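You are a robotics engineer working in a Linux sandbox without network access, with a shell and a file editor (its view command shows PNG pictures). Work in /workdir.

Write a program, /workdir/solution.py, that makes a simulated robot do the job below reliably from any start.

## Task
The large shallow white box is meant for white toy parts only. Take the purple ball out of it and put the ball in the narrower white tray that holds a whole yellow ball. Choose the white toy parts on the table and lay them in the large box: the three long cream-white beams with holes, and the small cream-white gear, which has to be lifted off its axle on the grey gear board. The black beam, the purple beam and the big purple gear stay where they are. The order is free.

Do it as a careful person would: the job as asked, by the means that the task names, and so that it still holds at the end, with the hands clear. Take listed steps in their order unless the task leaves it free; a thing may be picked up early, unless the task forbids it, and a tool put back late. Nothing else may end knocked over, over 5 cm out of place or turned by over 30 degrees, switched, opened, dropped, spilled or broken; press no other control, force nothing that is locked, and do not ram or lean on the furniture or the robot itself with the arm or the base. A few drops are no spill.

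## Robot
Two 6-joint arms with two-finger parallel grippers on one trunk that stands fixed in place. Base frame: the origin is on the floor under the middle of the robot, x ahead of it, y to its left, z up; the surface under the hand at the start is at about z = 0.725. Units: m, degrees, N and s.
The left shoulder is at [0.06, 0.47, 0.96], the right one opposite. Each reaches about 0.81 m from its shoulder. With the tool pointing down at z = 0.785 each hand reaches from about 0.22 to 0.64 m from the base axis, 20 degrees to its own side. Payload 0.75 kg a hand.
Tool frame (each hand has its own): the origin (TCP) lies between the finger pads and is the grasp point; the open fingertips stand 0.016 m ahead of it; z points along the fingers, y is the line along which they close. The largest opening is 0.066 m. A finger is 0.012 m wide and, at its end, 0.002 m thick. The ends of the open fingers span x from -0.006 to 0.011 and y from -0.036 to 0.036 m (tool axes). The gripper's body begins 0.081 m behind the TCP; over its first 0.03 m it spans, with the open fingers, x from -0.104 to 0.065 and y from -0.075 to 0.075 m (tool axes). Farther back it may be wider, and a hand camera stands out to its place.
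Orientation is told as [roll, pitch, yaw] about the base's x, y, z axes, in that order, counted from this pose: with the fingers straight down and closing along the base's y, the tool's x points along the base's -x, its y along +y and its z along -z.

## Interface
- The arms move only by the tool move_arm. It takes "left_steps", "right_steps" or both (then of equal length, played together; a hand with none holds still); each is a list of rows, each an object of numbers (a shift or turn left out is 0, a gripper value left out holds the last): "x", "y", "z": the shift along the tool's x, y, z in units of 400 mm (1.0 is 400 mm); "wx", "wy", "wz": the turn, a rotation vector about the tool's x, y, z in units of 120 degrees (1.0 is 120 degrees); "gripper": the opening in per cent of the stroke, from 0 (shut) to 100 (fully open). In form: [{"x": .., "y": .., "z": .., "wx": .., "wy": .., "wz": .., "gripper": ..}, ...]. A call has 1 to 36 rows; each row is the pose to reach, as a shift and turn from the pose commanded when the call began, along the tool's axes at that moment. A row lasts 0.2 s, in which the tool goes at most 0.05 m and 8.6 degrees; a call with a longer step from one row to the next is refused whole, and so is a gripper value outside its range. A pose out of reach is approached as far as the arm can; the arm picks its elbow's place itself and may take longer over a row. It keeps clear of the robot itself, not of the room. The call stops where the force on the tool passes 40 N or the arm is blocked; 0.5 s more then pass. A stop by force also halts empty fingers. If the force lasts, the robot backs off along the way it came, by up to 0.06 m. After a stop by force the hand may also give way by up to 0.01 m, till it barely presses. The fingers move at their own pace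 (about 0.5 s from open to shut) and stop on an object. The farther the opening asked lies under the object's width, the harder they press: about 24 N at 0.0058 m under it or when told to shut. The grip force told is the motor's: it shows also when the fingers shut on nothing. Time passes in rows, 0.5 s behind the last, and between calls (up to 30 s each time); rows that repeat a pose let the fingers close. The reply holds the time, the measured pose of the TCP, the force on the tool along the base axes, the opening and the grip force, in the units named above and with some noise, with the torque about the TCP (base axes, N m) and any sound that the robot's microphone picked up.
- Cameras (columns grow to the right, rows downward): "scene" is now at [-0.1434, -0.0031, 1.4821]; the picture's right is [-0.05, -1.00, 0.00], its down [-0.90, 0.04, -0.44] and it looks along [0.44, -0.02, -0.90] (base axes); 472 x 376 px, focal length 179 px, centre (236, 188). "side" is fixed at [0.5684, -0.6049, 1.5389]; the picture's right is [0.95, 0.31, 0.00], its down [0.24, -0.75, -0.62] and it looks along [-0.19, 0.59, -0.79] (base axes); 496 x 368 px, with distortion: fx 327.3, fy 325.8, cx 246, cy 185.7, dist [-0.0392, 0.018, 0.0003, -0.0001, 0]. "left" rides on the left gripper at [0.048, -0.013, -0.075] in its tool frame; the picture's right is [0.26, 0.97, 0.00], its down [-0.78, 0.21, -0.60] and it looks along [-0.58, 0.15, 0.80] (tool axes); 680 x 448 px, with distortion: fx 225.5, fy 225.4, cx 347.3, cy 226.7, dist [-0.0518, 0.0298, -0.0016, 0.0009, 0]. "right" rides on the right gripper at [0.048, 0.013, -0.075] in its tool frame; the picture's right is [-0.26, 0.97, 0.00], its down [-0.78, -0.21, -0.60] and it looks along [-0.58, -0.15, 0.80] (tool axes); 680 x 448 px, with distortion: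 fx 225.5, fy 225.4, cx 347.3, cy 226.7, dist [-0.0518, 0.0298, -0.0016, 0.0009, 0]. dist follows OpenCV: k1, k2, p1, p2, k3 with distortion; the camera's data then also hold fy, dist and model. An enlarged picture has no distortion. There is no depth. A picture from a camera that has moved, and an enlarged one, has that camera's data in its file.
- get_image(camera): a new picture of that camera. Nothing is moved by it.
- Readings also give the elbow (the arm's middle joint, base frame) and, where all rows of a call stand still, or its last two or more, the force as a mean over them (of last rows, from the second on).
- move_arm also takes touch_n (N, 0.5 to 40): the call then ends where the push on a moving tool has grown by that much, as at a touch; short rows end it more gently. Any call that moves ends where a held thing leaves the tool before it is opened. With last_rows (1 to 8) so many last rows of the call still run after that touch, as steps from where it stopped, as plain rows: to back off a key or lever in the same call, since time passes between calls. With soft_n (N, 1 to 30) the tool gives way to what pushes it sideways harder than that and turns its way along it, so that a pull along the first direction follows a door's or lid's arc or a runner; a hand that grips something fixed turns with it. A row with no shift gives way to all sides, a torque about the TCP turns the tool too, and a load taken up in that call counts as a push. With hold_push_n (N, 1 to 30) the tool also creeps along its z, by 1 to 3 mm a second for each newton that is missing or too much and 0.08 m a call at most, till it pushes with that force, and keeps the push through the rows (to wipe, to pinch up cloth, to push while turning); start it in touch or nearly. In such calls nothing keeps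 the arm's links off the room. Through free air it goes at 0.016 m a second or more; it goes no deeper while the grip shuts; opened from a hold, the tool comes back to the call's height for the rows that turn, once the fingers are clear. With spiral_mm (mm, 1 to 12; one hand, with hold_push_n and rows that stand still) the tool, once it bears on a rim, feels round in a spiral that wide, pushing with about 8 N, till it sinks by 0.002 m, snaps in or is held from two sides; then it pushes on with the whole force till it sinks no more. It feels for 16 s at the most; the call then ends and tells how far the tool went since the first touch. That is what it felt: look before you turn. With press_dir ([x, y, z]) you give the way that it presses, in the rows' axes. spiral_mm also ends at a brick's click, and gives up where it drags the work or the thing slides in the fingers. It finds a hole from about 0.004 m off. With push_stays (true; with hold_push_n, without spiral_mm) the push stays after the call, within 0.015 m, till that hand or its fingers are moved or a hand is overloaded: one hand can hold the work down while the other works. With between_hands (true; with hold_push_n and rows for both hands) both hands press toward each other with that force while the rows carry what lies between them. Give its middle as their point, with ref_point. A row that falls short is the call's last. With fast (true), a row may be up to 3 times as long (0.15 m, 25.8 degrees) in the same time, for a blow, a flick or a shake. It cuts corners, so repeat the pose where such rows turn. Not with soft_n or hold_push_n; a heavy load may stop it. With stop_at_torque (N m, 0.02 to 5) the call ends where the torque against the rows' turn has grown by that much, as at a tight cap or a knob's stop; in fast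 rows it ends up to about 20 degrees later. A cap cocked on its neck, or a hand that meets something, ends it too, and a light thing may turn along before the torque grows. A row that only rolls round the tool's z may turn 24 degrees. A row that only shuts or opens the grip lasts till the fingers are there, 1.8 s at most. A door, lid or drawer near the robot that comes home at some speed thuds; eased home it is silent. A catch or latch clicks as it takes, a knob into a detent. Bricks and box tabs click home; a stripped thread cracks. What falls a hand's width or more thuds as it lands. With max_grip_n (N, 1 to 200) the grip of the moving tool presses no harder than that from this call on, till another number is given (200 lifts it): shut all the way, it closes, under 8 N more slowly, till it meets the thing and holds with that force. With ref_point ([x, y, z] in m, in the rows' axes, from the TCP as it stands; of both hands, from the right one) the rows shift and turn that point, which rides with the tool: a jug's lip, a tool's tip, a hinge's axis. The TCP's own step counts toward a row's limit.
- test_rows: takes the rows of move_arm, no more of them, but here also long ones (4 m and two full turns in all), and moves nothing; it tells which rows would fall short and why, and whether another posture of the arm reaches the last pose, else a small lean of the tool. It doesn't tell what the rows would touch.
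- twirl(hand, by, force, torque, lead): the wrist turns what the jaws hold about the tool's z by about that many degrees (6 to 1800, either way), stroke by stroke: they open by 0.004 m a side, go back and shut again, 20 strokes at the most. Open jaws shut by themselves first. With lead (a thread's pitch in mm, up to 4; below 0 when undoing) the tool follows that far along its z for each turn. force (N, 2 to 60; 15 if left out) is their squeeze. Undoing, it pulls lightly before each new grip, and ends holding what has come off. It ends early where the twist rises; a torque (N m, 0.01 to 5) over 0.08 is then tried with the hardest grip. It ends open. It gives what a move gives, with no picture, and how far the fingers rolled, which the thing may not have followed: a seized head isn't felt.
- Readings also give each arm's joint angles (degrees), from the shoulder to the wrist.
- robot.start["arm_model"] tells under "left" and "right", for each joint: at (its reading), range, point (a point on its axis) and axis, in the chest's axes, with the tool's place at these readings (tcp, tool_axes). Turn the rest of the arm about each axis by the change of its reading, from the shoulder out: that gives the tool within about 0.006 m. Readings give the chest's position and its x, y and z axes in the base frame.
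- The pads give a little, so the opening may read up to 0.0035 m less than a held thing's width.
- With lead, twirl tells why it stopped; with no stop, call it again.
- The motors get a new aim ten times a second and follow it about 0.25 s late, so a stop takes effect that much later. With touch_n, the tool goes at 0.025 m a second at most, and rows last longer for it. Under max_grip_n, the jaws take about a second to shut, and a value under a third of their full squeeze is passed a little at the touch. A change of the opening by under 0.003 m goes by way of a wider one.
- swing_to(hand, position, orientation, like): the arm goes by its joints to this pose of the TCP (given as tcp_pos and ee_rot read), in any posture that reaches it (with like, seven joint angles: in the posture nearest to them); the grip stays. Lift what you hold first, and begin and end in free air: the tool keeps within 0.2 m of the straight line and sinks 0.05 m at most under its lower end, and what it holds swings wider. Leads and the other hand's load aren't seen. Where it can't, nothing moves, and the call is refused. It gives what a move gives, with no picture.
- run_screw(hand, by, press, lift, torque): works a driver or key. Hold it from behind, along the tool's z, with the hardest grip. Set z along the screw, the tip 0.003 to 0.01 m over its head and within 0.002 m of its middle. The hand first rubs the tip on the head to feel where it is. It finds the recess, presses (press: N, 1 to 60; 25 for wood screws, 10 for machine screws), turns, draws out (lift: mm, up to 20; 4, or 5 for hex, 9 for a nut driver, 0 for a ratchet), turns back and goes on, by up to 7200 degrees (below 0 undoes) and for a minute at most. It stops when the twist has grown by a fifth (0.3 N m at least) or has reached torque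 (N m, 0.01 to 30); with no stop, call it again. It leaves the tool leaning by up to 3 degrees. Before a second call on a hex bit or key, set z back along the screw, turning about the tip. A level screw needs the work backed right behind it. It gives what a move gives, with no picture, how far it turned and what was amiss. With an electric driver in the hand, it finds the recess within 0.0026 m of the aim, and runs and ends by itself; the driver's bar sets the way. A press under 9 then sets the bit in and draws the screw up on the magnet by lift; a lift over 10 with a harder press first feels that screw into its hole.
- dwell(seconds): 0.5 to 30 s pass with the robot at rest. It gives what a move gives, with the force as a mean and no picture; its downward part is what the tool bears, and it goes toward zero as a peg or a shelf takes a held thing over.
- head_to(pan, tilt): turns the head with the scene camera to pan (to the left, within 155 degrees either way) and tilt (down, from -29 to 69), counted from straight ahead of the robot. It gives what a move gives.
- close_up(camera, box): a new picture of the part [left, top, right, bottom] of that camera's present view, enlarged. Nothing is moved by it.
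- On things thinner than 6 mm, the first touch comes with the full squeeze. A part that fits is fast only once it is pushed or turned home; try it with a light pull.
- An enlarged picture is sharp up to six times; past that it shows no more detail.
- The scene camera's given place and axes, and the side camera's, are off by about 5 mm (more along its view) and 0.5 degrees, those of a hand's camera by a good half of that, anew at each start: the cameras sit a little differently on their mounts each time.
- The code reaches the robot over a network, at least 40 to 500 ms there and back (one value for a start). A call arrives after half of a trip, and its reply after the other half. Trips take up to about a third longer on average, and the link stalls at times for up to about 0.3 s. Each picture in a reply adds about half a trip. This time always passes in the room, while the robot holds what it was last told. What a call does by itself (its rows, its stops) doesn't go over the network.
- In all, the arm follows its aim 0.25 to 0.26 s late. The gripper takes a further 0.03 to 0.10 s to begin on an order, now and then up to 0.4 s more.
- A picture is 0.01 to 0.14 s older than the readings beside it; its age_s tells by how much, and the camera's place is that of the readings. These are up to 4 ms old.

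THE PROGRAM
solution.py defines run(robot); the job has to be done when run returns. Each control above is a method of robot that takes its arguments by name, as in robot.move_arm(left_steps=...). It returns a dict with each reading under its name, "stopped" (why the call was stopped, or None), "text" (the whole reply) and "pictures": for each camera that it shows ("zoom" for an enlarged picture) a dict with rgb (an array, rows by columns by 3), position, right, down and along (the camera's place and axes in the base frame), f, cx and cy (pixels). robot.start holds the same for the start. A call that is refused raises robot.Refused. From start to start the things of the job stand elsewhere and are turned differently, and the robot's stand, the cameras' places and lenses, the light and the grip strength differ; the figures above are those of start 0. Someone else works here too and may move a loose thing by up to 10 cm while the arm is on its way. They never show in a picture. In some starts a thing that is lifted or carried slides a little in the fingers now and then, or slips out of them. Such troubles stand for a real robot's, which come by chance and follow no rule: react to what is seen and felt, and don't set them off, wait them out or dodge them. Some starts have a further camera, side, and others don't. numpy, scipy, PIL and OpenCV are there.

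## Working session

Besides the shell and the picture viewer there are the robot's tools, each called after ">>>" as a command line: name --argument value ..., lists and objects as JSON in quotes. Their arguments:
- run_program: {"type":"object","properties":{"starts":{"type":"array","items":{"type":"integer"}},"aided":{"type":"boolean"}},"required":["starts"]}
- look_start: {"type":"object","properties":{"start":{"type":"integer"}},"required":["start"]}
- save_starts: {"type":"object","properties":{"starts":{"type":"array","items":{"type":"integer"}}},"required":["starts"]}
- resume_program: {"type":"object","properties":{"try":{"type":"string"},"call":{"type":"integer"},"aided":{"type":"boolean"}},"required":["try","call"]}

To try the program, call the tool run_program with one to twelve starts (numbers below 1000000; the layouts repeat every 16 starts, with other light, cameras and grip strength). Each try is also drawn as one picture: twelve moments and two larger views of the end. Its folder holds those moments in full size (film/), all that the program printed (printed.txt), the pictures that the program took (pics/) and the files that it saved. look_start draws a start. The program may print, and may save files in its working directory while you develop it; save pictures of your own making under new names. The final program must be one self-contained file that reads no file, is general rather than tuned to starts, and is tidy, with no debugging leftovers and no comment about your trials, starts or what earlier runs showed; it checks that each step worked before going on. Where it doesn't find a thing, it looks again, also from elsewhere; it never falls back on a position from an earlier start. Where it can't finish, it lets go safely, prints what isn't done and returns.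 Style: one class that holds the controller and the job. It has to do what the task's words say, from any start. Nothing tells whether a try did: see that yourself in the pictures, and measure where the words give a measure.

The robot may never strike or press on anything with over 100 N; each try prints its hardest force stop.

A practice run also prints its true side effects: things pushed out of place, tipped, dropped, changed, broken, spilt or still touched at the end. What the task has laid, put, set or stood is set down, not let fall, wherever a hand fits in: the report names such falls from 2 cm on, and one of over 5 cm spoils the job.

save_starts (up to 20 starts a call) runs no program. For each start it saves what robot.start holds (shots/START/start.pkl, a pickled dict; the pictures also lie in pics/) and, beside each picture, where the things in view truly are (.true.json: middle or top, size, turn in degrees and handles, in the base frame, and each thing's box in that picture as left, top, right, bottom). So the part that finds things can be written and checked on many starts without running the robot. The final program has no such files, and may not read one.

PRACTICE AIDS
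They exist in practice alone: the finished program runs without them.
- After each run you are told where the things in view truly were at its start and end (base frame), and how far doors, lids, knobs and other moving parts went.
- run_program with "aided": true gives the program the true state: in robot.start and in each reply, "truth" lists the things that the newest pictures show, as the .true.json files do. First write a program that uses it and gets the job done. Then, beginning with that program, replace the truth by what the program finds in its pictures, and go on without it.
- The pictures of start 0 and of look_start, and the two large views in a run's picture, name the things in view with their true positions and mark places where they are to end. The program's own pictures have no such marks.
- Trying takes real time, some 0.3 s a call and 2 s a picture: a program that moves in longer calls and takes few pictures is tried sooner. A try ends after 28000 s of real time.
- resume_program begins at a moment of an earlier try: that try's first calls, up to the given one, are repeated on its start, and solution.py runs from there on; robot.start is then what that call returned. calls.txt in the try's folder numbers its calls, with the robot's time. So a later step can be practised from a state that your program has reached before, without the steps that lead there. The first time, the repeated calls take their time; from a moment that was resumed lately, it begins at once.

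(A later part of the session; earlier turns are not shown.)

```bash
cd /workdir && cat src/vision.py src/calib.py
```

```text
    # ---------------------------------------------------------------- pictures

    def picture(self, camera, box):
        """An enlarged picture of a box given by its edges' slopes against the camera's axis."""
        lens = self.robot.start["pictures"][camera]
        edges = np.tile([lens["cx"], lens["cy"]], 2) + lens["f"] * np.array(box)
        edges = np.clip(edges, 0, np.tile(lens["rgb"].shape[1::-1], 2)).round().astype(int)
        return self.robot.close_up(camera=camera, box=edges.tolist())["pictures"]["zoom"]

    def as_view(self, picture, camera, state=None):
        """A picture with its camera placed in the map by what is known of the robot's errors."""
        state = state or self.state
        place = np.array(picture["position"], float)
        axes = np.array([picture["right"], picture["down"], picture["along"]], float).T
        if camera in SIDE:
            read_place, read_axes = self.read_pose(camera, state)
            pivot, twist = read_place + self.shift[camera], self.twist_at(camera, read_place, read_axes)
            place = pivot + twist @ (place - read_place + read_axes @ self.mount[camera])
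            axes = twist @ axes
        else:
            pivot = place = place + self.head_shift
        view = {"rgb": picture["rgb"], "f": picture["f"], "centre": np.array([picture["cx"], picture["cy"]]),
                "place": place, "axes": axes, "pivot": pivot}
        return dict(view, clear=self.unhidden(view, camera, state))

    def shoot(self, camera, box):
        return self.as_view(self.picture(camera, box), camera)

    @staticmethod
    def project(view, points):
        seen = (points - view["place"]) @ view["axes"]
        return view["centre"] + view["f"] * seen[..., :2] / np.maximum(seen[..., 2:], 1e-3)

    @staticmethod
    def hand_parts(opening):
        """Corner points, in tool axes, of the two fingers, the gripper's body, its camera and the camera bracket."""
        fingers = [[(x * half, side * (opening / 2 + y * thick), z) for z, half, thick in FINGER
                    for x in (-1, 1) for y in (0, 1)] for side in (-1, 1)]
        blocks = [((-0.025, 0.025), (-0.075, 0.075), (-0.081, -0.125)),
                  ((0.040, 0.065), (-0.025, 0.025), (-0.068, -0.100)),
                  ((-0.112, -0.060), (-0.028, 0.028), (-0.090, -0.150))]
        return [np.array(part) for part in fingers + [list(itertools.product(*block)) for block in blocks]]

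    def unhidden(self, view, camera, state):
        """The pixels of a view that the robot's own parts leave free."""
        cube = np.array(list(itertools.product((-1.0, 1.0), repeat=3)))
        solids = []
        for hand in SIDE:
            place, axes = self.pose(hand, state)
            parts = self.hand_parts(state[hand + "_width"])
            if hand == camera:
                solids += [place + (part[:12, None] + 0.003 * cube).reshape(-1, 3) @ axes.T for part in parts[:2]]
                solids += [place + part[4:] * [1.6, 1, 1] @ axes.T for part in parts[:2]]
                continue
            solids += [place + (part[:, None] + 0.008 * cube).reshape(-1, 3) @ axes.T for part in parts]
            chain = [place - 0.13 * axes[:, 2], place - self.links[hand][2] * axes[:, 2],
                     np.array(state[hand + "_elbow"]), self.shoulder[hand], self.shoulder[hand] - 0.1 * UP]
            solids += [np.vstack([a + 0.04 * cube, b + 0.04 * cube]) for a, b in zip(chain, chain[1:])]
        edges = np.arange(-0.6, 0.61, 0.1)
        for (near, far), sides in itertools.product(((PLATFORM_FRONT + 0.006, 0.1), (0.1, -0.05)), zip(edges, edges[1:])):
            solids.append(np.array(list(itertools.product((near, far), sides, (PLATFORM_BOTTOM, PLATFORM_TOP)))))
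        clear = np.ones(view["rgb"].shape[:2], np.uint8)
        for solid in solids:
            self.blank(view, clear, solid)
        clear[:2] = clear[-2:] = clear[:, :2] = clear[:, -2:] = 0
        return clear

    def without(self, views, things):
        """The views with these things blanked out."""
        views = [dict(view, clear=view["clear"].copy()) for view in views]
        for view, thing in itertools.product(views, filter(None, things)):
            solid = to_map(thing, self.solid_points(thing["kind"], 0.004))
            self.blank(view, view["clear"], solid)
        return views

    def blank(self, view, clear, solid):
        solid = solid[(solid - view["place"]) @ view["axes"][:, 2] > 0.015]
        if len(solid) > 2:
            cv2.fillConvexPoly(clear, cv2.convexHull(self.project(view, solid).round().astype(np.int32)), 0)

    def plan_view(self, views, height, area=AREA, cell=CELL):
        """The views laid flat on a level plane, rows along x and columns along y."""
        x, y = np.meshgrid(np.arange(area[0], area[1], cell), np.arange(area[2], area[3], cell), indexing="ij")
        grid = np.dstack([x, y, np.full(x.shape, height)])
        rgb, seen = np.zeros(grid.shape, np.float32), np.zeros(x.shape, bool)
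        for view in views:
            pixels = self.project(view, grid).astype(np.float32)
            scale = view["f"] * cell / np.linalg.norm(grid.mean(axis=(0, 1)) - view["place"])
            picture = cv2.GaussianBlur(view["rgb"].astype(np.float32), (0, 0), max(0.3, 0.35 * scale))
            fresh = (cv2.remap(view["clear"], pixels, None, cv2.INTER_NEAREST) > 0) & ~seen
            rgb[fresh] = cv2.remap(picture, pixels, None, cv2.INTER_LINEAR)[fresh]
            seen |= fresh
        return {"rgb": rgb, "seen": seen, "grid": grid[..., :2], "cell": cell, "height": height}

    @staticmethod
    def feature(rgb, kind):
        """An image that is high on things of this kind and low around them."""
        red, green, blue = np.moveaxis(rgb.astype(np.float32) + 12, -1, 0)
        if kind == "ball":
            return np.minimum(np.log(blue / green), 2.5 * np.minimum(np.log(blue / red), np.log(red / green) + 0.2))
        if kind == "yellow ball":
            return np.log(np.minimum(red, 1.3 * green) / blue)
        if kind == "big gear":
            return np.minimum(np.log(red / green), np.log(red / blue) + 0.5)
        return np.log(np.minimum(np.minimum(red, green), blue))

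    # ---------------------------------------------------------------- finding things

    def smooth(self, plan, kind, spread):
        """A plan view's feature image, blurred over so many metres without mixing in what is hidden."""
        sigma = spread / plan["cell"]
        shrink = max(1, int(sigma / 3))
        layers = np.dstack([plan["rgb"], plan["seen"].astype(np.float32)])
        small = cv2.resize(layers, None, fx=1 / shrink, fy=1 / shrink, interpolation=cv2.INTER_AREA)
        layers = cv2.resize(cv2.GaussianBlur(small, (0, 0), sigma / shrink), layers.shape[1::-1])
        return self.feature(layers[..., :3] / np.maximum(layers[..., 3:], 1e-3), kind)

    def resemblance(self, views, thing):
        """How alike two views show the top of a thing, from 0 to 1, allowing a shift of some millimetres."""
        area = (thing["place"][:2, None] + [-0.1, 0.1]).ravel()
        plans = [self.plan_view([view], thing["place"][2] + SHAPES[thing["kind"]][3], area, 0.001) for view in views]
        shown = plans[0]["seen"] & plans[1]["seen"] & (outside(thing, plans[0]["grid"]) < 0.005)
        first, second = (shown * (self.smooth(plan, "beam", 0.0015) - self.smooth(plan, "beam", 0.008)) for plan in plans)
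        return cv2.matchTemplate(first, second[6:-6, 6:-6], cv2.TM_CCORR_NORMED).max()

    def search(self, plan, kind, where, yaws, most):
        """The best matches of a thing's outline in a plan view, with their middles among the cells 'where'."""
        inset, outset, blur, stride = PROBES[kind]
        width = SHAPES[kind][1]
        raised = self.smooth(plan, kind, width / 4) - self.smooth(plan, kind, width) > 0.08
        where = where & raised & (np.indices(where.shape) % stride == 0).all(axis=0)
        if not where.any():
            return []
        pad = int(0.18 / plan["cell"])
        image = np.pad(np.where(plan["seen"], self.smooth(plan, kind, blur), np.nan), pad, constant_values=np.nan)
        flat = (np.argwhere(where) + pad) @ [image.shape[1], 1]
        probes = np.array([outline(kind, -inset, 44)[0], outline(kind, outset, 44)[0]])
        scores = []
        for yaw in yaws:
            steps = (probes @ turn(2, yaw)[:2, :2].T / plan["cell"]).round().astype(int) @ [image.shape[1], 1]
            contrast = np.tanh((image.take(flat[:, None] + steps[0]) - image.take(flat[:, None] + steps[1])) / 0.3)
            scores.append(np.nan_to_num(contrast, nan=0.5).mean(axis=1))
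        best, angle = np.max(scores, axis=0), yaws[np.argmax(scores, axis=0)]
        points, found = plan["grid"][where], []
        while len(found) < most and best.max() > 0.55:
            k = best.argmax()
            thing = make_thing(kind, *points[k], plan["height"] - outline_height(kind), angle[k])
            found.append(dict(thing, score=float(best[k])))
            best[outside(thing, points) < 0.005] = 0
        return found

    def find(self, views, kind, level, near=None, radius=0.035, most=3, **doubts):
        """Things of a kind with their undersides at this level, anywhere or near a given one; best first."""
        length, width = SHAPES[kind][:2]
        area, yaws = AREA, np.radians(np.arange(0, 180, 3.0)) if length > width else np.zeros(1)
        if near is not None:
            reach = length / 2 + radius + 0.04
            area = (near["place"][:2, None] + [-reach, reach]).ravel()
            if radius < 0.08 and length > width:
                yaws = near["yaw"] + np.radians(np.arange(-14, 15, 2.0))
        plan = self.plan_view(views, level + outline_height(kind), area)
        where = np.ones(plan["seen"].shape, bool)
        if near is not None:
            where = np.linalg.norm(plan["grid"] - near["place"][:2], axis=-1) < radius
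        fitted = [self.fit(views, thing, 0.012 if width > 0.1 else 0.006, **doubts)
                  for thing in self.search(plan, kind, where, yaws, most)]
        found = []
        for thing in sorted(fitted, key=lambda thing: -thing["matched"] - thing["score"]):
            if all(outside(other, thing["place"]) > 0.002 for other in found):
                found.append(thing)
        return found

    @staticmethod
    def solid_points(kind, grow=0.0):
        """Points whose outline in a picture is the thing's outline."""
        _, _, radius, height = SHAPES[kind]
        if "ball" in kind:
            z = np.linspace(-1, 1, 900)
            around, ring = 2.39996 * np.arange(900), np.sqrt(1 - z**2)
            return (radius + grow) * np.c_[ring * np.cos(around), ring * np.sin(around), z] + radius * UP
        top = outline(kind, grow, 240)[0]
        foot = outline(kind, grow - WALL_SLOPE, 240)[0] if kind in ("box", "tray") else top
        return np.vstack([np.c_[top, np.full(240, height)], np.c_[foot, np.zeros(240)]])

    def edge_points(self, view, image, points, reach, kind):
        """Points on the outline of a projected solid, their normals, and the nearby edges where the image falls."""
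        pixels = self.project(view, points)
        hull = cv2.convexHull(pixels.astype(np.float32), returnPoints=False)[:, 0]
        hull = np.r_[hull, hull[0]]
        run = np.r_[0, np.cumsum(np.linalg.norm(np.diff(pixels[hull], axis=0), axis=1))]
        at = np.linspace(0, run[-1], 120, endpoint=False)
        side = np.searchsorted(run, at, side="right") - 1
        share = ((at - run[side]) / (run[side + 1] - run[side]))[:, None]
        solid = points[hull[side]] * (1 - share) + points[hull[side + 1]] * share
        along = pixels[hull[side + 1]] - pixels[hull[side]]
        along /= np.linalg.norm(along, axis=1, keepdims=True)
        normal = np.c_[along[:, 1], -along[:, 0]]
        middle = self.project(view, solid)
        breadth = 0.009 if "gear" in kind else 0.0
        size = view["f"] / np.maximum((solid - view["place"]) @ view["axes"][:, 2], 0.02)
        out = np.linspace(-1, 1, 61) * np.maximum(reach * size, 4.0)[:, None]
        across = np.linspace(-0.5, 0.5, 11) * np.maximum(breadth * size, 3.0)[:, None]
        spots = (middle[:, None, None] + out[:, :, None, None] * normal[:, None, None]
                 + across[:, None, :, None] * along[:, None, None]).astype(np.float32).reshape(len(at), -1, 2)
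        values = cv2.remap(image, spots, None, cv2.INTER_LINEAR).reshape(len(at), 61, 11)
        free = cv2.remap(view["clear"], spots, None, cv2.INTER_NEAREST).reshape(len(at), 61, 11).min(axis=2) > 0
        profile = values.max(axis=2) if breadth else values.mean(axis=2)
        linear = profile if "ball" in kind or "gear" in kind else np.exp(profile)
        fall = np.where(free[:, :-4] & free[:, 4:], linear[:, :-4] - linear[:, 4:], 0)
        fall = cv2.GaussianBlur(fall, (7, 1), 1.2)
        peak = (fall * (1 - 0.4 * np.linspace(-1, 1, 57) ** 2)).argmax(axis=1)
        rows = np.arange(len(at))
        visible = free[:, 26:35].all(axis=1)
        if kind in ("box", "tray"):
            visible &= solid[:, 2] > points[:, 2].max() - 0.001
        step = profile[rows, np.maximum(peak - 5, 0)] - profile[rows, np.minimum(peak + 9, 60)]
        good = visible & (step > 0.12) & (peak > 0) & (peak < 56)
        edge = middle + out[rows, peak + 2][:, None] * normal
        return solid[good], normal[good], edge[good], visible.sum()

    def fit(self, views, thing, reach, height_doubt=0.0005, twist_doubt=0.0, yaw_doubt=0.5, others=()):
        """Refine a thing's pose by its edges and those of others that move with it.

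        With a twist doubt, a hand's views may also turn about the tool. The thing comes back with that turn,
        how much outline was visible, and the share of it that was matched.
        """
        sights = []
        for view in views:
            rgb = cv2.GaussianBlur(view["rgb"].astype(np.float32), (0, 0), 0.7)
            for member in [thing, *others]:
                solid = to_map(member, self.solid_points(member["kind"]))
                if ((solid - view["place"]) @ view["axes"][:, 2]).min() > 0.01:
                    local = (solid - thing["place"]) @ turn(2, thing["yaw"])
                    sights.append((view, member["kind"], self.feature(rgb, member["kind"]), local))
        round_thing = SHAPES[thing["kind"]][0] == SHAPES[thing["kind"]][1]
        doubt = np.array([0.05, 0.05, height_doubt, 1e-5 if round_thing else yaw_doubt] + [max(twist_doubt, 1e-6)] * 3)

        def posed(x):
            change = x * doubt
            spin = Rotation.from_rotvec(change[4:]).as_matrix()
            turned = [dict(v, place=v["pivot"] + spin @ (v["place"] - v["pivot"]), axes=spin @ v["axes"])
                      for v, *_ in sights]
            return dict(thing, place=thing["place"] + change[:3], yaw=thing["yaw"] + change[3], spin=spin), turned

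        def misfit(x, matches):
            moved, turned = posed(x)
            return np.concatenate([((self.project(view, to_map(moved, local)) - edge) * normal).sum(axis=1)
                                   for view, (local, normal, edge) in zip(turned, matches)])

        x = np.zeros(7)
        for span in np.geomspace(reach, 0.0025, 5):
            moved, turned = posed(x)
            matches, visible = [], 0
            for view, (_, kind, image, local) in zip(turned, sights):
                solid, normal, edge, count = self.edge_points(view, image, to_map(moved, local), span, kind)
                matches.append(((solid - moved["place"]) @ turn(2, moved["yaw"]), normal, edge))
                visible += count
            if sum(len(match[0]) for match in matches) < 15:
                return dict(thing, matched=0.0, visible=visible / 120, spin=np.eye(3))
            slack = max(0.8, 0.15 * span * views[0]["f"] / np.linalg.norm(moved["place"] - views[0]["place"]))
            for _ in range(3):
                weight = 0.4 / np.sqrt(1 + (misfit(x, matches) / (2 * slack)) ** 2) / slack
                x = least_squares(lambda v, w=weight, m=matches: np.r_[w * misfit(v, m), v], x, method="lm").x
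        return dict(posed(x)[0], matched=(np.abs(misfit(x, matches)) < 2.0).sum() / visible, visible=visible / 120)

    # ---------------------------------------------------------------- measuring the arms' errors

    def camera_offset(self, hand, view):
        """How far a hand's camera lies from its assumed place, in tool axes, by where it sees the fingertips."""
        place, axes = self.pose(hand)
        image = np.log(300 - cv2.GaussianBlur(view["rgb"].astype(np.float32), (0, 0), 0.7).mean(axis=2))
        view = dict(view, clear=np.ones_like(view["clear"]))
        offset = np.zeros(3)
        for span in (0.010, 0.006, 0.003, 0.002):
            matches = [self.edge_points(view, image, place + (finger[:8] - offset) @ axes.T, span, "finger")[:3]
                       for finger in self.hand_parts(self.state[hand + "_width"])[:2]]
            solid, normal, edge = (np.vstack(column) for column in zip(*matches))
            solid = (solid - place) @ axes + offset
            tip = solid[:, 2] > -0.008
            if tip.sum() < 12:
                return np.zeros(3)

            def misfit(x, solid=solid[tip], normal=normal[tip], edge=edge[tip]):
                return np.r_[((self.project(view, place + (solid - x) @ axes.T) - edge) * normal).sum(axis=1), x / 0.003]

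            offset = least_squares(misfit, offset, loss="cauchy", f_scale=500 * span, x_scale=0.001).x
        return offset

    def calibrate(self, hand):
        """Look at the box from two heights to learn how the hand's true pose differs from its readings."""
        target = self.box["place"] + 0.015 * UP
        axes = self.attitudes(hand, target, np.arange(-45, 46, 15), np.arange(-15, 51, 5))
        stands = [target - axes @ (far * turn(1, -np.radians(ahead)) @ UP + CAMERA) for far, ahead in ((0.36, 10), (0.2, 20))]
        k = np.argmin(sum(self.cost(hand, stand, axes, OPENING) for stand in stands) + self.lean(hand, target, axes))
        self.grip(hand, OPENING)
        shots = []
        for stand in stands:
            self.travel(hand, stand[k], axes[k])
            shots.append((self.picture(hand, WIDE), self.state))
        self.mount[hand] += self.camera_offset(hand, self.as_view(shots[1][0], hand))

        def views():
            return [self.as_view(picture, hand, state) for picture, state in shots]

        found = self.find(views()[:1], "box", TABLE, self.box, radius=0.075, most=1)
        self.require(found, "the box is not where the map has it")
        box, swing = found[0], turn(2, self.joints(hand)[0])
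        for count, reach, doubt, others in ((1, 0.025, 0.08, []), (2, 0.025, 0.08, []), (2, 0.02, 0.05, self.things()),
                                            (2, 0.008, 0.05, self.things())):
            others = [dict(other, place=other["place"] + box["place"] - self.box["place"])
                      for other in others if other["kind"] != "box" and "score" in other]
            box = self.fit(views()[:count], dict(box, yaw=self.box["yaw"]), reach, 0.008, doubt, 1e-4, others)
            self.twist[hand] = swing.T @ box["spin"] @ swing @ self.twist[hand]
        before = self.box
        self.refresh(self.box)
        if box["matched"] < 0.55 or np.linalg.norm(self.box["place"] - before["place"]) > 0.008:
            self.twist[hand] = np.eye(3)
            raise RuntimeError("the box was not seen well enough to measure the arm by it")
        self.shift[hand] += before["place"] - box["place"]
        self.calibrated.add(hand)
```

```bash
cd /workdir && cat src/survey.py src/tail_dev.py tr.sh dev.py build.sh; ls runs | tail -30
```

```text
    # ---------------------------------------------------------------- the map

    @staticmethod
    def sure(things, score=0.68, matched=0.75):
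        return [thing for thing in things if thing["score"] > score and thing["matched"] > matched]

    def head_views(self):
        return [self.shoot("scene", tile) for tile in HEAD_TILES]

    def things(self):
        known = [self.box, self.tray, self.ball, self.yellow, self.gear] + self.beams + self.board + self.laid
        return [thing for thing in known if thing is not None]

    def level_head(self):
        """Correct the head camera's place along its view by the apparent size of the box."""
        views = self.head_views()
        for box in self.sure(self.find(views, "box", TABLE, most=2, height_doubt=0.012))[:1]:
            along = views[0]["axes"][:, 2]
            self.head_shift += along * (TABLE - self.fit(views, box, 0.005, 0.012)["place"][2]) / along[2]

    def survey(self):
        """Make the map anew from the head camera's views; a ball last seen in its tray stays if it is hidden now."""
        views = self.head_views()
        delivered = (self.tray, self.yellow, self.ball) if self.ball_is_home() else None
        self.box = self.tray = self.yellow = self.ball = self.gear = None
        self.beams = []
        self.add_to_map(views)
        if delivered and not self.ball:
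            self.tray, self.yellow, self.ball = delivered
        self.map_clutter(self.without(views, self.things()))

    def ball_is_home(self):
        return bool(self.ball and self.tray and outside(self.tray, self.ball["place"]) < -0.015)

    def add_to_map(self, views):
        """Look in these views for whatever the map lacks."""
        def first(things):
            return next(iter(things), None)

        self.box = self.box or first(self.sure(self.find(views, "box", TABLE, most=2)))
        beside = self.without(views, [self.box])
        if not self.yellow:
            for tray in ([self.tray] if self.tray else self.sure(self.find(beside, "tray", TABLE, most=2))):
                balls = self.sure(self.find(views, "yellow ball", TABLE + FLOOR, tray, 0.1, most=2), 0.6, 0.6)
                self.yellow = first(ball for ball in balls if outside(tray, ball["place"]) < -0.015)
                self.tray = tray if self.yellow else self.tray or tray
                if self.yellow:
                    break
        self.ball = self.ball or first(self.sure(self.find(views, "ball", TABLE + FLOOR, most=2), 0.62, 0.6))
        beside = self.without(beside, [self.tray, self.ball, self.yellow])
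        if not self.gear:
            self.find_gears(beside)
        beside = self.without(beside, self.board + [self.gear])
        self.beams += [beam for beam in self.sure(self.find(beside, "beam", TABLE, most=5), 0.68, 0.85)
                       if all(outside(known, beam["place"]) > 0.012 for known in self.beams)]
        found = self.find_laid(views) if self.box else []
        for kind in ("beam", "gear"):
            now, before = ([thing for thing in things if thing["kind"] == kind] for things in (found, self.laid))
            if len(now) > len(before):
                self.laid = [thing for thing in self.laid if thing["kind"] != kind] + now

    def find_gears(self, views):
        """Find the white gear, on its axle or off it, and lay out the board round the big gear."""
        big = self.sure(self.find(views, "big gear", GEAR_SEAT, most=1), 0.7, 0.6)
        small = self.sure(self.find(views, "gear", GEAR_SEAT, most=2), 0.8, 0.6)
        yaw = self.board[0]["yaw"] if self.board else None
        if small and big:
            apart = small[0]["place"] - big[0]["place"]
            if abs(np.linalg.norm(apart) - GEAR_SPACING) < 0.006:
                self.gear, yaw = dict(small[0], seated=True), np.arctan2(apart[1], apart[0])
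        if small and not self.gear:
            self.gear = next(iter(self.sure(self.find(views, "gear", TABLE, small[0], 0.05, 1), 0.8, 0.6)), None)
        if big and yaw is not None:
            x, y = big[0]["place"][:2]
            step = GEAR_SPACING * np.array([np.cos(yaw), np.sin(yaw)])
            self.board = [make_thing("board", *([x, y] + step / 2), TABLE, yaw), big[0]]
            if not (self.gear and self.gear.get("seated")):
                self.board.append(make_thing("axle", *([x, y] + step), TABLE))

    def find_laid(self, views):
        """White parts in the white box, told from its smooth floor by their dark holes and gaps."""
        middle, cell = self.box["place"][:2], 0.0015
        plan = self.plan_view(views, TABLE + FLOOR + 0.006, (middle[:, None] + [-0.16, 0.16]).ravel(), cell)
        seen = plan["seen"] & (outside(self.box, plan["grid"]) < -0.007)
        disc = cv2.getStructuringElement(cv2.MORPH_ELLIPSE, (7, 7))
        holes = cv2.morphologyEx(np.where(seen, np.log(plan["rgb"].mean(axis=2) + 12), 0), cv2.MORPH_BLACKHAT, disc)
        rough = cv2.morphologyEx((seen & (holes > 0.13)).astype(np.uint8), cv2.MORPH_CLOSE, disc)
        yaws, found = np.radians(np.arange(180)), []
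        for _ in range(3):
            points = plan["grid"][rough > 0]
            lanes = ((points - middle) @ [-np.sin(yaws), np.cos(yaws)] / 0.002 + 100).astype(int)
            votes = np.array([np.convolve(np.bincount(lane, minlength=200), [1, 2, 2, 2, 1], "same") for lane in lanes.T])
            k, lane = np.unravel_index(votes.argmax(), votes.shape)
            if votes.max() * cell**2 / 0.016 > 0.07:
                found.append(make_thing("beam", *points[np.abs(lanes[:, k] - lane) < 4].mean(axis=0), TABLE + FLOOR, yaws[k]))
                rough[outside(found[-1], plan["grid"]) < 0.004] = 0
        depth = cell * cv2.distanceTransform(rough, cv2.DIST_L2, 5)
        if depth.max() > 0.013:
            found.append(make_thing("gear", *plan["grid"].reshape(-1, 2)[depth.argmax()], TABLE + FLOOR))
        return found

    def map_clutter(self, views):
        """Distance maps of whatever else differs from the table: low things, bulky things and the tall printer."""
        def opened(mask, size):
            return cv2.morphologyEx(mask.astype(np.uint8), cv2.MORPH_OPEN, np.ones((size, size), np.uint8))

        def large(mask):
            _, labels, stats, _ = cv2.connectedComponentsWithStats(mask)
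            return (stats[labels, cv2.CC_STAT_AREA] * CELL**2 > 0.025) & (mask > 0)

        plan = self.plan_view(views, TABLE + 0.004)
        seen = plan["seen"]
        colour = np.log(plan["rgb"] + 12)
        change = colour - np.median(colour[seen & (np.linalg.norm(plan["grid"] - [0.45, 0.1], axis=-1) < 0.3)], axis=0)
        lighter = seen & (cv2.blur(change.mean(axis=2), (3, 3)) > 0.22)
        walls = large(opened(lighter, 6))
        printer = np.argwhere(walls & (plan["grid"][..., 1] > 0.3) & (plan["grid"][..., 0] < 0.8))
        tall = np.zeros(seen.shape, np.uint8)
        if len(printer):
            cv2.fillConvexPoly(tall, cv2.convexHull(printer[:, ::-1].astype(np.int32)), 1)
        table = seen & ~walls & (np.abs(change.mean(axis=2)) < 0.35) & (np.ptp(change, axis=2) < 0.15)
        layers = cv2.blur(np.dstack([change * table[..., None], table]), (61, 61))
        change -= layers[..., :3] / (layers[..., 3:] + 0.01)
        vivid = seen & ~walls & ((change.mean(axis=2) > 0.3) | (np.ptp(change, axis=2) > 0.25))
        dark = seen & (change.mean(axis=2) < -0.35)
        masks = (opened(vivid | dark, 2), opened(vivid, 12), tall)
        self.clutter = [CELL * cv2.distanceTransform((mask == 0).astype(np.uint8), cv2.DIST_L2, 3) for mask in masks]

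    def refresh(self, container):
        """See whether the box or the tray has been moved, and carry what lies in it along in the map."""
        views = self.head_views()
        kind = container["kind"]
        now = self.fit(views, container, 0.005)
        if now["matched"] < 0.7 and now["visible"] > 0.15:
            found = self.sure(self.find(views, kind, TABLE, container, 0.14, most=2), 0.6)
            self.require(found, f"the {kind} is no longer to be seen")
            now = dict(found[0], yaw=container["yaw"] + wrap(found[0]["yaw"] - container["yaw"], np.pi))
        elif np.linalg.norm(now["place"] - container["place"]) < 0.004 or now["visible"] < 0.3:
            return container

        def along(thing):
            place = np.r_[to_map(now, to_local(container, thing["place"])), thing["place"][2]]
            return dict(thing, place=place, yaw=thing["yaw"] + now["yaw"] - container["yaw"])

        if kind == "box":
            self.box, self.laid = now, [along(thing) for thing in self.laid]
        else:
            found = self.sure(self.find(views, "yellow ball", TABLE + FLOOR, now, 0.1, most=1), 0.6)
            self.tray, self.yellow = now, found[0] if found else self.yellow and along(self.yellow)
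        return now


class Dev(Sorter):
    def __init__(s, robot):
        s.log=[]; s.lines=[]; s.T=[]
        super().__init__(robot)
    def say(s,*a):
        s.lines.append(f"{s.state['time']:6.1f} "+' '.join(str(x) for x in a))
    def picture(s,camera,box):
        lens = s.robot.start["pictures"][camera]
        edges = np.tile([lens["cx"], lens["cy"]], 2) + lens["f"] * np.array(box)
        edges = np.clip(edges, 0, np.tile(lens["rgb"].shape[1::-1], 2)).round().astype(int)
        r=s.robot.close_up(camera=camera, box=edges.tolist())
        s.T=r.get('truth',[])
        s.log.append(dict(camera=camera,pic=r["pictures"]["zoom"],truth=s.T,state={k:v for k,v in s.state.items() if k not in('pictures','truth')},
            cal=(dict(s.twist),{h:v.copy() for h,v in s.shift.items()},{h:v.copy() for h,v in s.mount.items()},s.head_shift.copy()),laid=list(s.laid),box=s.box,tray=s.tray,tag=getattr(s,'tag','')))
        return r["pictures"]["zoom"]
    def send(s,hand,commands,opening=None,**o):
        r=super().send(hand,commands,opening,**o)
        if r or opening is not None: s.say('  send',hand[0],'open' if opening is not None else '',opening,'w',s.state[hand+'_width'],'p',np.round(s.pose(hand)[0],4),'F',s.state[hand+'_wrist_force'],(r or '')[:150])
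        if 'sound' in s.state['text'] or 'hear' in s.state['text']: s.say('  SOUND',[l for l in s.state['text'].split('\n') if 'sound' in l or 'hear' in l])
        return r
    def go(s,hand,place,axes,**o):
        r=super().go(hand,place,axes,**o)
        s.say('  go',hand[0],np.round(place,3),'err',np.round((s.pose(hand)[0]-place)*1e3,1),'q',np.degrees(s.joints(hand)).round().astype(int),'w',s.state[hand+'_width'],'F',s.state[hand+'_wrist_force'])
        return r
    def touch_down(s,hand,place,axes,**k):
        r=super().touch_down(hand,place,axes,**k); s.say('  touch err',np.round((s.pose(hand)[0]-place)*1e3,1),s.state[hand+'_wrist_force']); return r
    def fit(s,views,thing,*a,**k):
        r=super().fit(views,thing,*a,**k)
        if len(views)<3: s.say('  fit',r['kind'],np.round(r['place'],4),'d',np.round((r['place']-thing['place'])*1e3,1),round(np.degrees(r['yaw']-thing['yaw']),1),'s',round(r.get('score',0),2),'m',round(r['matched'],2),'v',round(r['visible'],2),'pic',len(s.log)-1)
        return r
    def add_to_map(s,v):
        super().add_to_map(v)
        s.say('SURVEY pic',len(s.log)-3,*[f"{t['kind']}({t['place'][0]:.3f},{t['place'][1]:.3f},{np.degrees(t['yaw']):.0f}|{t.get('score',0):.2f},{t.get('matched',0):.2f})" for t in s.things() if t['kind'] not in('board','axle')])
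    def survey(s):
        s.tag='survey'; super().survey()
    def resemblance(s,*a):
        r=super().resemblance(*a); s.say('BOARD',round(float(r),2),'pic',len(s.log)-1); return r
    def calibrate(s,hand):
        s.tag='cal'; super().calibrate(hand)
        s.say('CAL',hand,'twist',Rotation.from_matrix(s.twist[hand]).as_rotvec(degrees=True).round(1),'shift',(s.shift[hand]*1e3).round(1),'mount',(s.mount[hand]*1e3).round(1))
    def best_grasp(s,thing,container,*a):
        r=super().best_grasp(thing,container,*a)
        s.say('PLAN',thing['kind'],container['kind'],round(r[0],2),r[1],*( [np.round(r[2]-thing['place'],3),'pitch',round(np.degrees(np.arcsin(-r[3][2,0]))),'roll',round(np.degrees(np.arcsin(r[3][2,1]))),'head',round(np.degrees(np.arctan2(-r[3][1,0],-r[3][0,0])))] if r[1] else []))
        return r
    def take(s,*a):
        s.tag='take'; return super().take(*a)
    def put(s,*a):
        s.tag='put'; s.say('PUT'); return super().put(*a)
    def check_laid(s,hand,rest):
        s.tag='laid'; s.say('LAID',rest['kind'],np.round(rest['place'],3),round(np.degrees(rest['yaw'])),'pic',len(s.log)); super().check_laid(hand,rest)
        t=s.ball if rest['kind']=='ball' else s.laid[-1]; s.say('  seen off',np.round((t['place']-rest['place'])*1e3),round(np.degrees(wrap(t['yaw']-rest['yaw'],np.pi))))
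    def scout(s):
        s.tag='scout'; s.say('SCOUT'); return super().scout()
    def refresh(s,c):
        r=super().refresh(c)
        if r is not c: s.say('MOVED',c['kind'],np.round((r['place']-c['place'])*1e3),round(np.degrees(r['yaw']-c['yaw']),1))
        return r
    def require(s,c,t):
        if not c: s.say('TROUBLE',t,'pic',len(s.log)-1)
        super().require(c,t)


def run(robot):
    import pickle,traceback
    np.set_printoptions(suppress=True,linewidth=200)
    s=Dev(robot)
    try: s.work()
    except Exception: print(traceback.format_exc()[-700:])
    open('trace.txt','w').write('\n'.join(s.lines)+'\n')
    pickle.dump(s.log,open('log.pkl','wb'))
#!/bin/sh
# usage: tr.sh RUN [pattern]
grep -E "${2:-PLAN|BOARD|TROUBLE|CAL|MOVED|SCOUT|SOUND|stopped|seen off|touch}" /workdir/runs/$1/trace.txt | cut -c1-${3:-170} | sed 's/  */ /g'
import numpy as np, pickle, glob, cv2, importlib, sys, time
from mont import mont
np.set_printoptions(suppress=True,linewidth=220,precision=1)
def load(parts):
    src=''.join(open(f'/workdir/src/{p}.py').read() for p in parts)
    open('/workdir/v/built.py','w').write(src)
    g={}; exec(compile(src,'/workdir/v/built.py','exec'),g); return g
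class Fake:
    def __init__(s): s.start=pickle.load(open('/workdir/shots/0/start.pkl','rb'))
def setstate(G,S,h,p,R,w=.066):
    from scipy.spatial.transform import Rotation
    st=dict(S.state); st[h+'_tcp_pos']=list(p); st[h+'_ee_rot']=list(Rotation.from_matrix(R@G['POINT_DOWN']).as_euler('xyz',degrees=True)); st[h+'_width']=w
    st[h+'_elbow']=S.forward(h,S.inverse(h,np.array(p),R))[2]; S.state=st
def parked(G,S):
    for h,sg in G['SIDE'].items(): setstate(G,S,h,[.25,.4*sg,1.08],G['turn'](2,-.35*sg)@G['POINT_DOWN'])
def truth(T,name):
    o={}
    for t in T:
        if t['name'] in (name,'white '+name):
            t=dict(t,centre=t.get('centre',t.get('top'))); o.setdefault(tuple(np.round(t['centre'][:2],2)),t)
    return list(o.values())
def overlay(G,S,view,things,spin=np.eye(3)):
    im=view['rgb'].copy(); im[view['clear']==0]//=2; im[view['clear']==0,2]+=60
    v=dict(view,place=view['pivot']+spin@(view['place']-view['pivot']),axes=spin@view['axes'])
    for t in things:
        u=S.project(v,G['to_map'](t,S.solid_points(t['kind'])))
        cv2.polylines(im,[cv2.convexHull((u*16).round().astype(np.int32))],True,(255,0,0),1,cv2.LINE_AA,4)
    return im
def restore(G,e):
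    S=G['Sorter'](Fake()); S.twist,S.shift,S.mount,S.head_shift=e['cal']; S.twist=dict(S.twist); S.state=e['state']; S.box=e['box']; S.tray=e['tray']; S.laid=list(e['laid'])
    return S,S.as_view(e['pic'],e['camera'])
def logof(r): return pickle.load(open(f'/workdir/runs/{r}/log.pkl','rb'))
#!/bin/sh
cd /workdir/src && cat head.py motion.py vision.py calib.py survey.py plan.py job.py tail_${1:-dev}.py > ../solution.py && cd .. && python3 -c "import solution" && wc -l solution.py
006_start21
006_start24
006_start27
006_start29
007_start16
007_start20
008_start20
008_start24
008_start29
009_start0
009_start1
009_start2
009_start3
009_start5
009_start6
010_start0
010_start2
010_start6
011_start10
011_start11
011_start12
011_start13
011_start14
011_start15
011_start2
011_start4
011_start5
011_start7
011_start8
011_start9
```

```bash
cd /workdir && for s in 4 7 9 12 14 15; do echo "== $s"; grep -n -B2 -A1 -E "force|TROUBLE" runs/011_start$s/trace.txt | grep -v "is not where" | cut -c1-200 | sed 's/  */ /g' | head -60; done | head -230
```

```text
== 4
149- 322.4 go l [0.23 0.227 0.88 ] err [ 0.9 -1.5 1.2] q [-41 15 113 -26 63 108] w 0.0081 F [10.7, -8.4, -4.2]
150- 324.6 go l [0.23 0.227 0.787] err [ 0.5 -1.3 3.1] q [-41 29 117 -33 48 119] w 0.0081 F [5.0, -0.6, 16.3]
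151: 328.3 send l None w 0.0084 p [0.2309 0.225 0.7822] F [2.3, -1.8, -8.7] stopped in row 5 (left hand): the force on the tool passed its limit at 40 N (the readings are from after the stop); the
152- 328.3 go l [0.23 0.227 0.763] err [ 0.7 -2.2 18.9] q [-41 30 118 -34 46 119] w 0.0084 F [2.3, -1.8, -8.7]
== 7
33- 46.0 go l [0.324 0.443 0.761] err [ 0.5 -1.1 -0.8] q [ -7 28 126 -6 33 -3] w 0.0492 F [3.6, 0.4, 6.3]
34- 52.9 touch err [ 2.4 -1.4 -15.6] [-3.5, 2.3, 38.9]
35: 54.2 send l open 0.066 w 0.0593 p [0.3268 0.4421 0.7415] F [-0.1, 0.7, 3.6] stopped in row 1 (left hand): the force on the tool passed its limit at 41 N (the readings are from after the stop); 
36- 57.6 go l [0.324 0.443 0.796] err [-3.1 -0.1 -1.2] q [ -7 21 126 -5 41 -3] w 0.0577 F [1.8, -0.5, 6.8]
== 9
119- 181.6 go r [ 0.272 -0.287 0.749] err [-0.5 -0.5 -0. ] q [ 42 34 119 1 31 10] w 0.0259 F [3.1, 1.8, 6.0]
120- 185.3 touch err [-0.9 -1.1 -0.7] [-3.3, -2.4, 22.7]
121: 186.1 send r open 0.0 w 0.0101 p [ 0.2726 -0.2895 0.7432] F [-3.7, -1.7, 0.1] stopped in row 1 (right hand): the force on the tool passed its limit at 40 N (the readings are from after the sto
122- 189.4 go r [ 0.273 -0.29 0.767] err [ 0.9 0. -1.5] q [ 41 31 119 1 35 10] w 0.0106 F [-5.1, -5.2, 5.0]
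--
133- 207.7 send r open 0.066 w 0.066 p [ 0.3539 -0.0563 0.858 ] F [1.0, 0.1, -7.4] 
134- 207.7 LAID beam [ 0.351 -0.045 0.728] 90 pic 48
135: 207.7 TROUBLE the beam is not seen in the box pic 48
136- 209.0 send l open 0.066 w 0.066 p [0.2431 0.3834 1.0755] F [-0.7, 0.6, 0.4] 
== 12
89- 143.7 go r [ 0.335 -0.354 0.748] err [-2.5 -1.1 -0.9] q [ 26 33 121 -8 28 -55] w 0.026 F [-0.9, 0.5, 6.9]
90- 147.7 touch err [-2. -1.8 -1.8] [-2.6, 2.0, 19.6]
91: 148.5 send r open 0.0 w 0.0207 p [ 0.3335 -0.3553 0.7418] F [-3.8, -1.5, 0.3] stopped in row 1 (right hand): the force on the tool passed its limit at 40 N (the readings are from after the stop
92: 148.5 TROUBLE the fingers did not get the beam pic 35
93- 149.7 send l open 0.066 w 0.066 p [0.2541 0.4072 1.0845] F [0.8, -0.7, -0.5] 
== 14
65- 94.7 send r None w 0.0056 p [ 0.619 -0.1654 0.8026] F [-17.1, -6.9, 2.2] stopped in row 7 (right hand): the held thing left the tool; the commanded pose is now the measured one
66- 94.7 go r [ 0.456 -0.123 0.8 ] err [163.4 -42.1 2.6] q [ 23 66 46 27 45 -69] w 0.0056 F [-17.1, -6.9, 2.2]
67: 94.7 TROUBLE it slipped out of the fingers pic 26
68- 95.9 send l open 0.066 w 0.0659 p [0.2428 0.4125 1.0818] F [0.4, 1.7, -2.0] 
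--
152- 170.2 go r [ 0.295 -0.315 0.747] err [1. 0.5 0.3] q [ 44 33 123 -32 28 -48] w 0.0259 F [-5.6, -6.5, 8.1]
153- 174.1 touch err [ 1.2 0.8 -1.8] [-6.1, -3.4, 15.9]
154: 175.0 send r open 0.0 w 0.0081 p [ 0.2914 -0.3168 0.74 ] F [-2.0, -2.2, 1.5] stopped in row 1 (right hand): the force on the tool passed its limit at 41 N (the readings are from after the sto
155- 178.4 go r [ 0.291 -0.317 0.764] err [ 1. 0.8 -1. ] q [ 45 30 123 -29 32 -50] w 0.0089 F [-7.6, -5.4, 6.1]
== 15
114- 211.8 go r [ 0.492 -0.297 0.749] err [-0.5 -1.1 -1.1] q [ 23 52 80 -1 45 -42] w 0.0257 F [-0.6, 1.3, 6.3]
115- 216.3 touch err [ 0. -1.7 -1.6] [0.5, -0.6, 13.6]
116: 217.4 send r open 0.0 w 0.014 p [ 0.4868 -0.2954 0.742 ] F [-2.7, 0.0, 4.2] stopped in row 1 (right hand): the force on the tool passed its limit at 40 N (the readings are from after the stop)
117: 217.4 TROUBLE the fingers did not get the beam pic 44
118- 218.8 send l open 0.066 w 0.0659 p [0.243 0.3994 1.0815] F [-0.2, -0.7, -0.1] 
--
131- 246.3 go r [ 0.487 -0.294 0.749] err [2.3 0.9 3.3] q [ 24 52 80 -1 46 -42] w 0.0257 F [-6.2, -3.1, 5.9]
132- 252.1 touch err [ 3.3 -0.1 -1.4] [-9.4, -4.1, 12.3]
133: 253.5 send r open 0.0 w 0.0105 p [ 0.4868 -0.2921 0.742 ] F [3.6, 1.7, 3.6] stopped in row 1 (right hand): the force on the tool passed its limit at 40 N (the readings are from after the stop)
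134- 257.3 go r [ 0.487 -0.292 0.766] err [ 2. 2.4 -0.4] q [ 24 50 80 0 48 -43] w 0.0111 F [-4.2, -1.3, 5.1]
--
144- 279.6 send r open 0.066 w 0.0659 p [ 0.3537 -0.0506 0.8533] F [8.5, 11.5, -6.3] 
145- 279.6 LAID beam [ 0.374 -0.051 0.728] 361 pic 53
146: 279.6 TROUBLE the beam is not seen in the box pic 53
147- 281.5 send l open 0.066 w 0.0659 p [0.243 0.3994 1.0815] F [-0.7, -0.1, 0.4] 
--
189- 364.1 go r [ 0.261 -0.328 0.747] err [0.8 0.6 1.1] q [ 28 32 126 24 30 35] w 0.0259 F [-4.0, -3.1, 8.1]
190- 368.7 touch err [ 0.1 1. -1.4] [-9.2, -4.7, 17.7]
191: 369.8 send r open 0.0 w 0.0138 p [ 0.2596 -0.3307 0.7405] F [-0.9, 0.4, 0.5] stopped in row 1 (right hand): the force on the tool passed its limit at 45 N (the readings are from after the stop
192: 369.8 TROUBLE the fingers did not get the beam pic 67
193- 371.1 send l open 0.066 w 0.0659 p [0.243 0.3994 1.0815] F [0.3, -1.1, 0.3] 
--
206- 395.5 go r [ 0.259 -0.332 0.747] err [1.3 1.1 0.7] q [ 27 32 127 25 29 35] w 0.0259 F [-6.4, -3.4, 8.6]
207- 400.1 touch err [ 1.9 1.5 -1.1] [-8.3, -3.8, 14.0]
208: 401.1 send r open 0.0 w 0.0084 p [ 0.2596 -0.3343 0.7403] F [-0.6, 1.1, -1.0] stopped in row 1 (right hand): the force on the tool passed its limit at 40 N (the readings are from after the sto
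209- 404.9 go r [ 0.26 -0.334 0.764] err [0.9 1. 0.5] q [ 26 28 127 23 34 37] w 0.0095 F [-6.8, -5.1, 6.7]
--
220- 435.6 send r open 0.066 w 0.0656 p [ 0.3519 -0.0177 0.8594] F [3.3, 4.5, -6.0] 
221- 435.6 LAID beam [ 0.374 -0.019 0.728] 361 pic 76
222: 435.6 TROUBLE the beam is not seen in the box pic 76
223- 437.4 send l open 0.066 w 0.0659 p [0.243 0.3994 1.0815] F [-0.5, 0.3, -0.3] 
```

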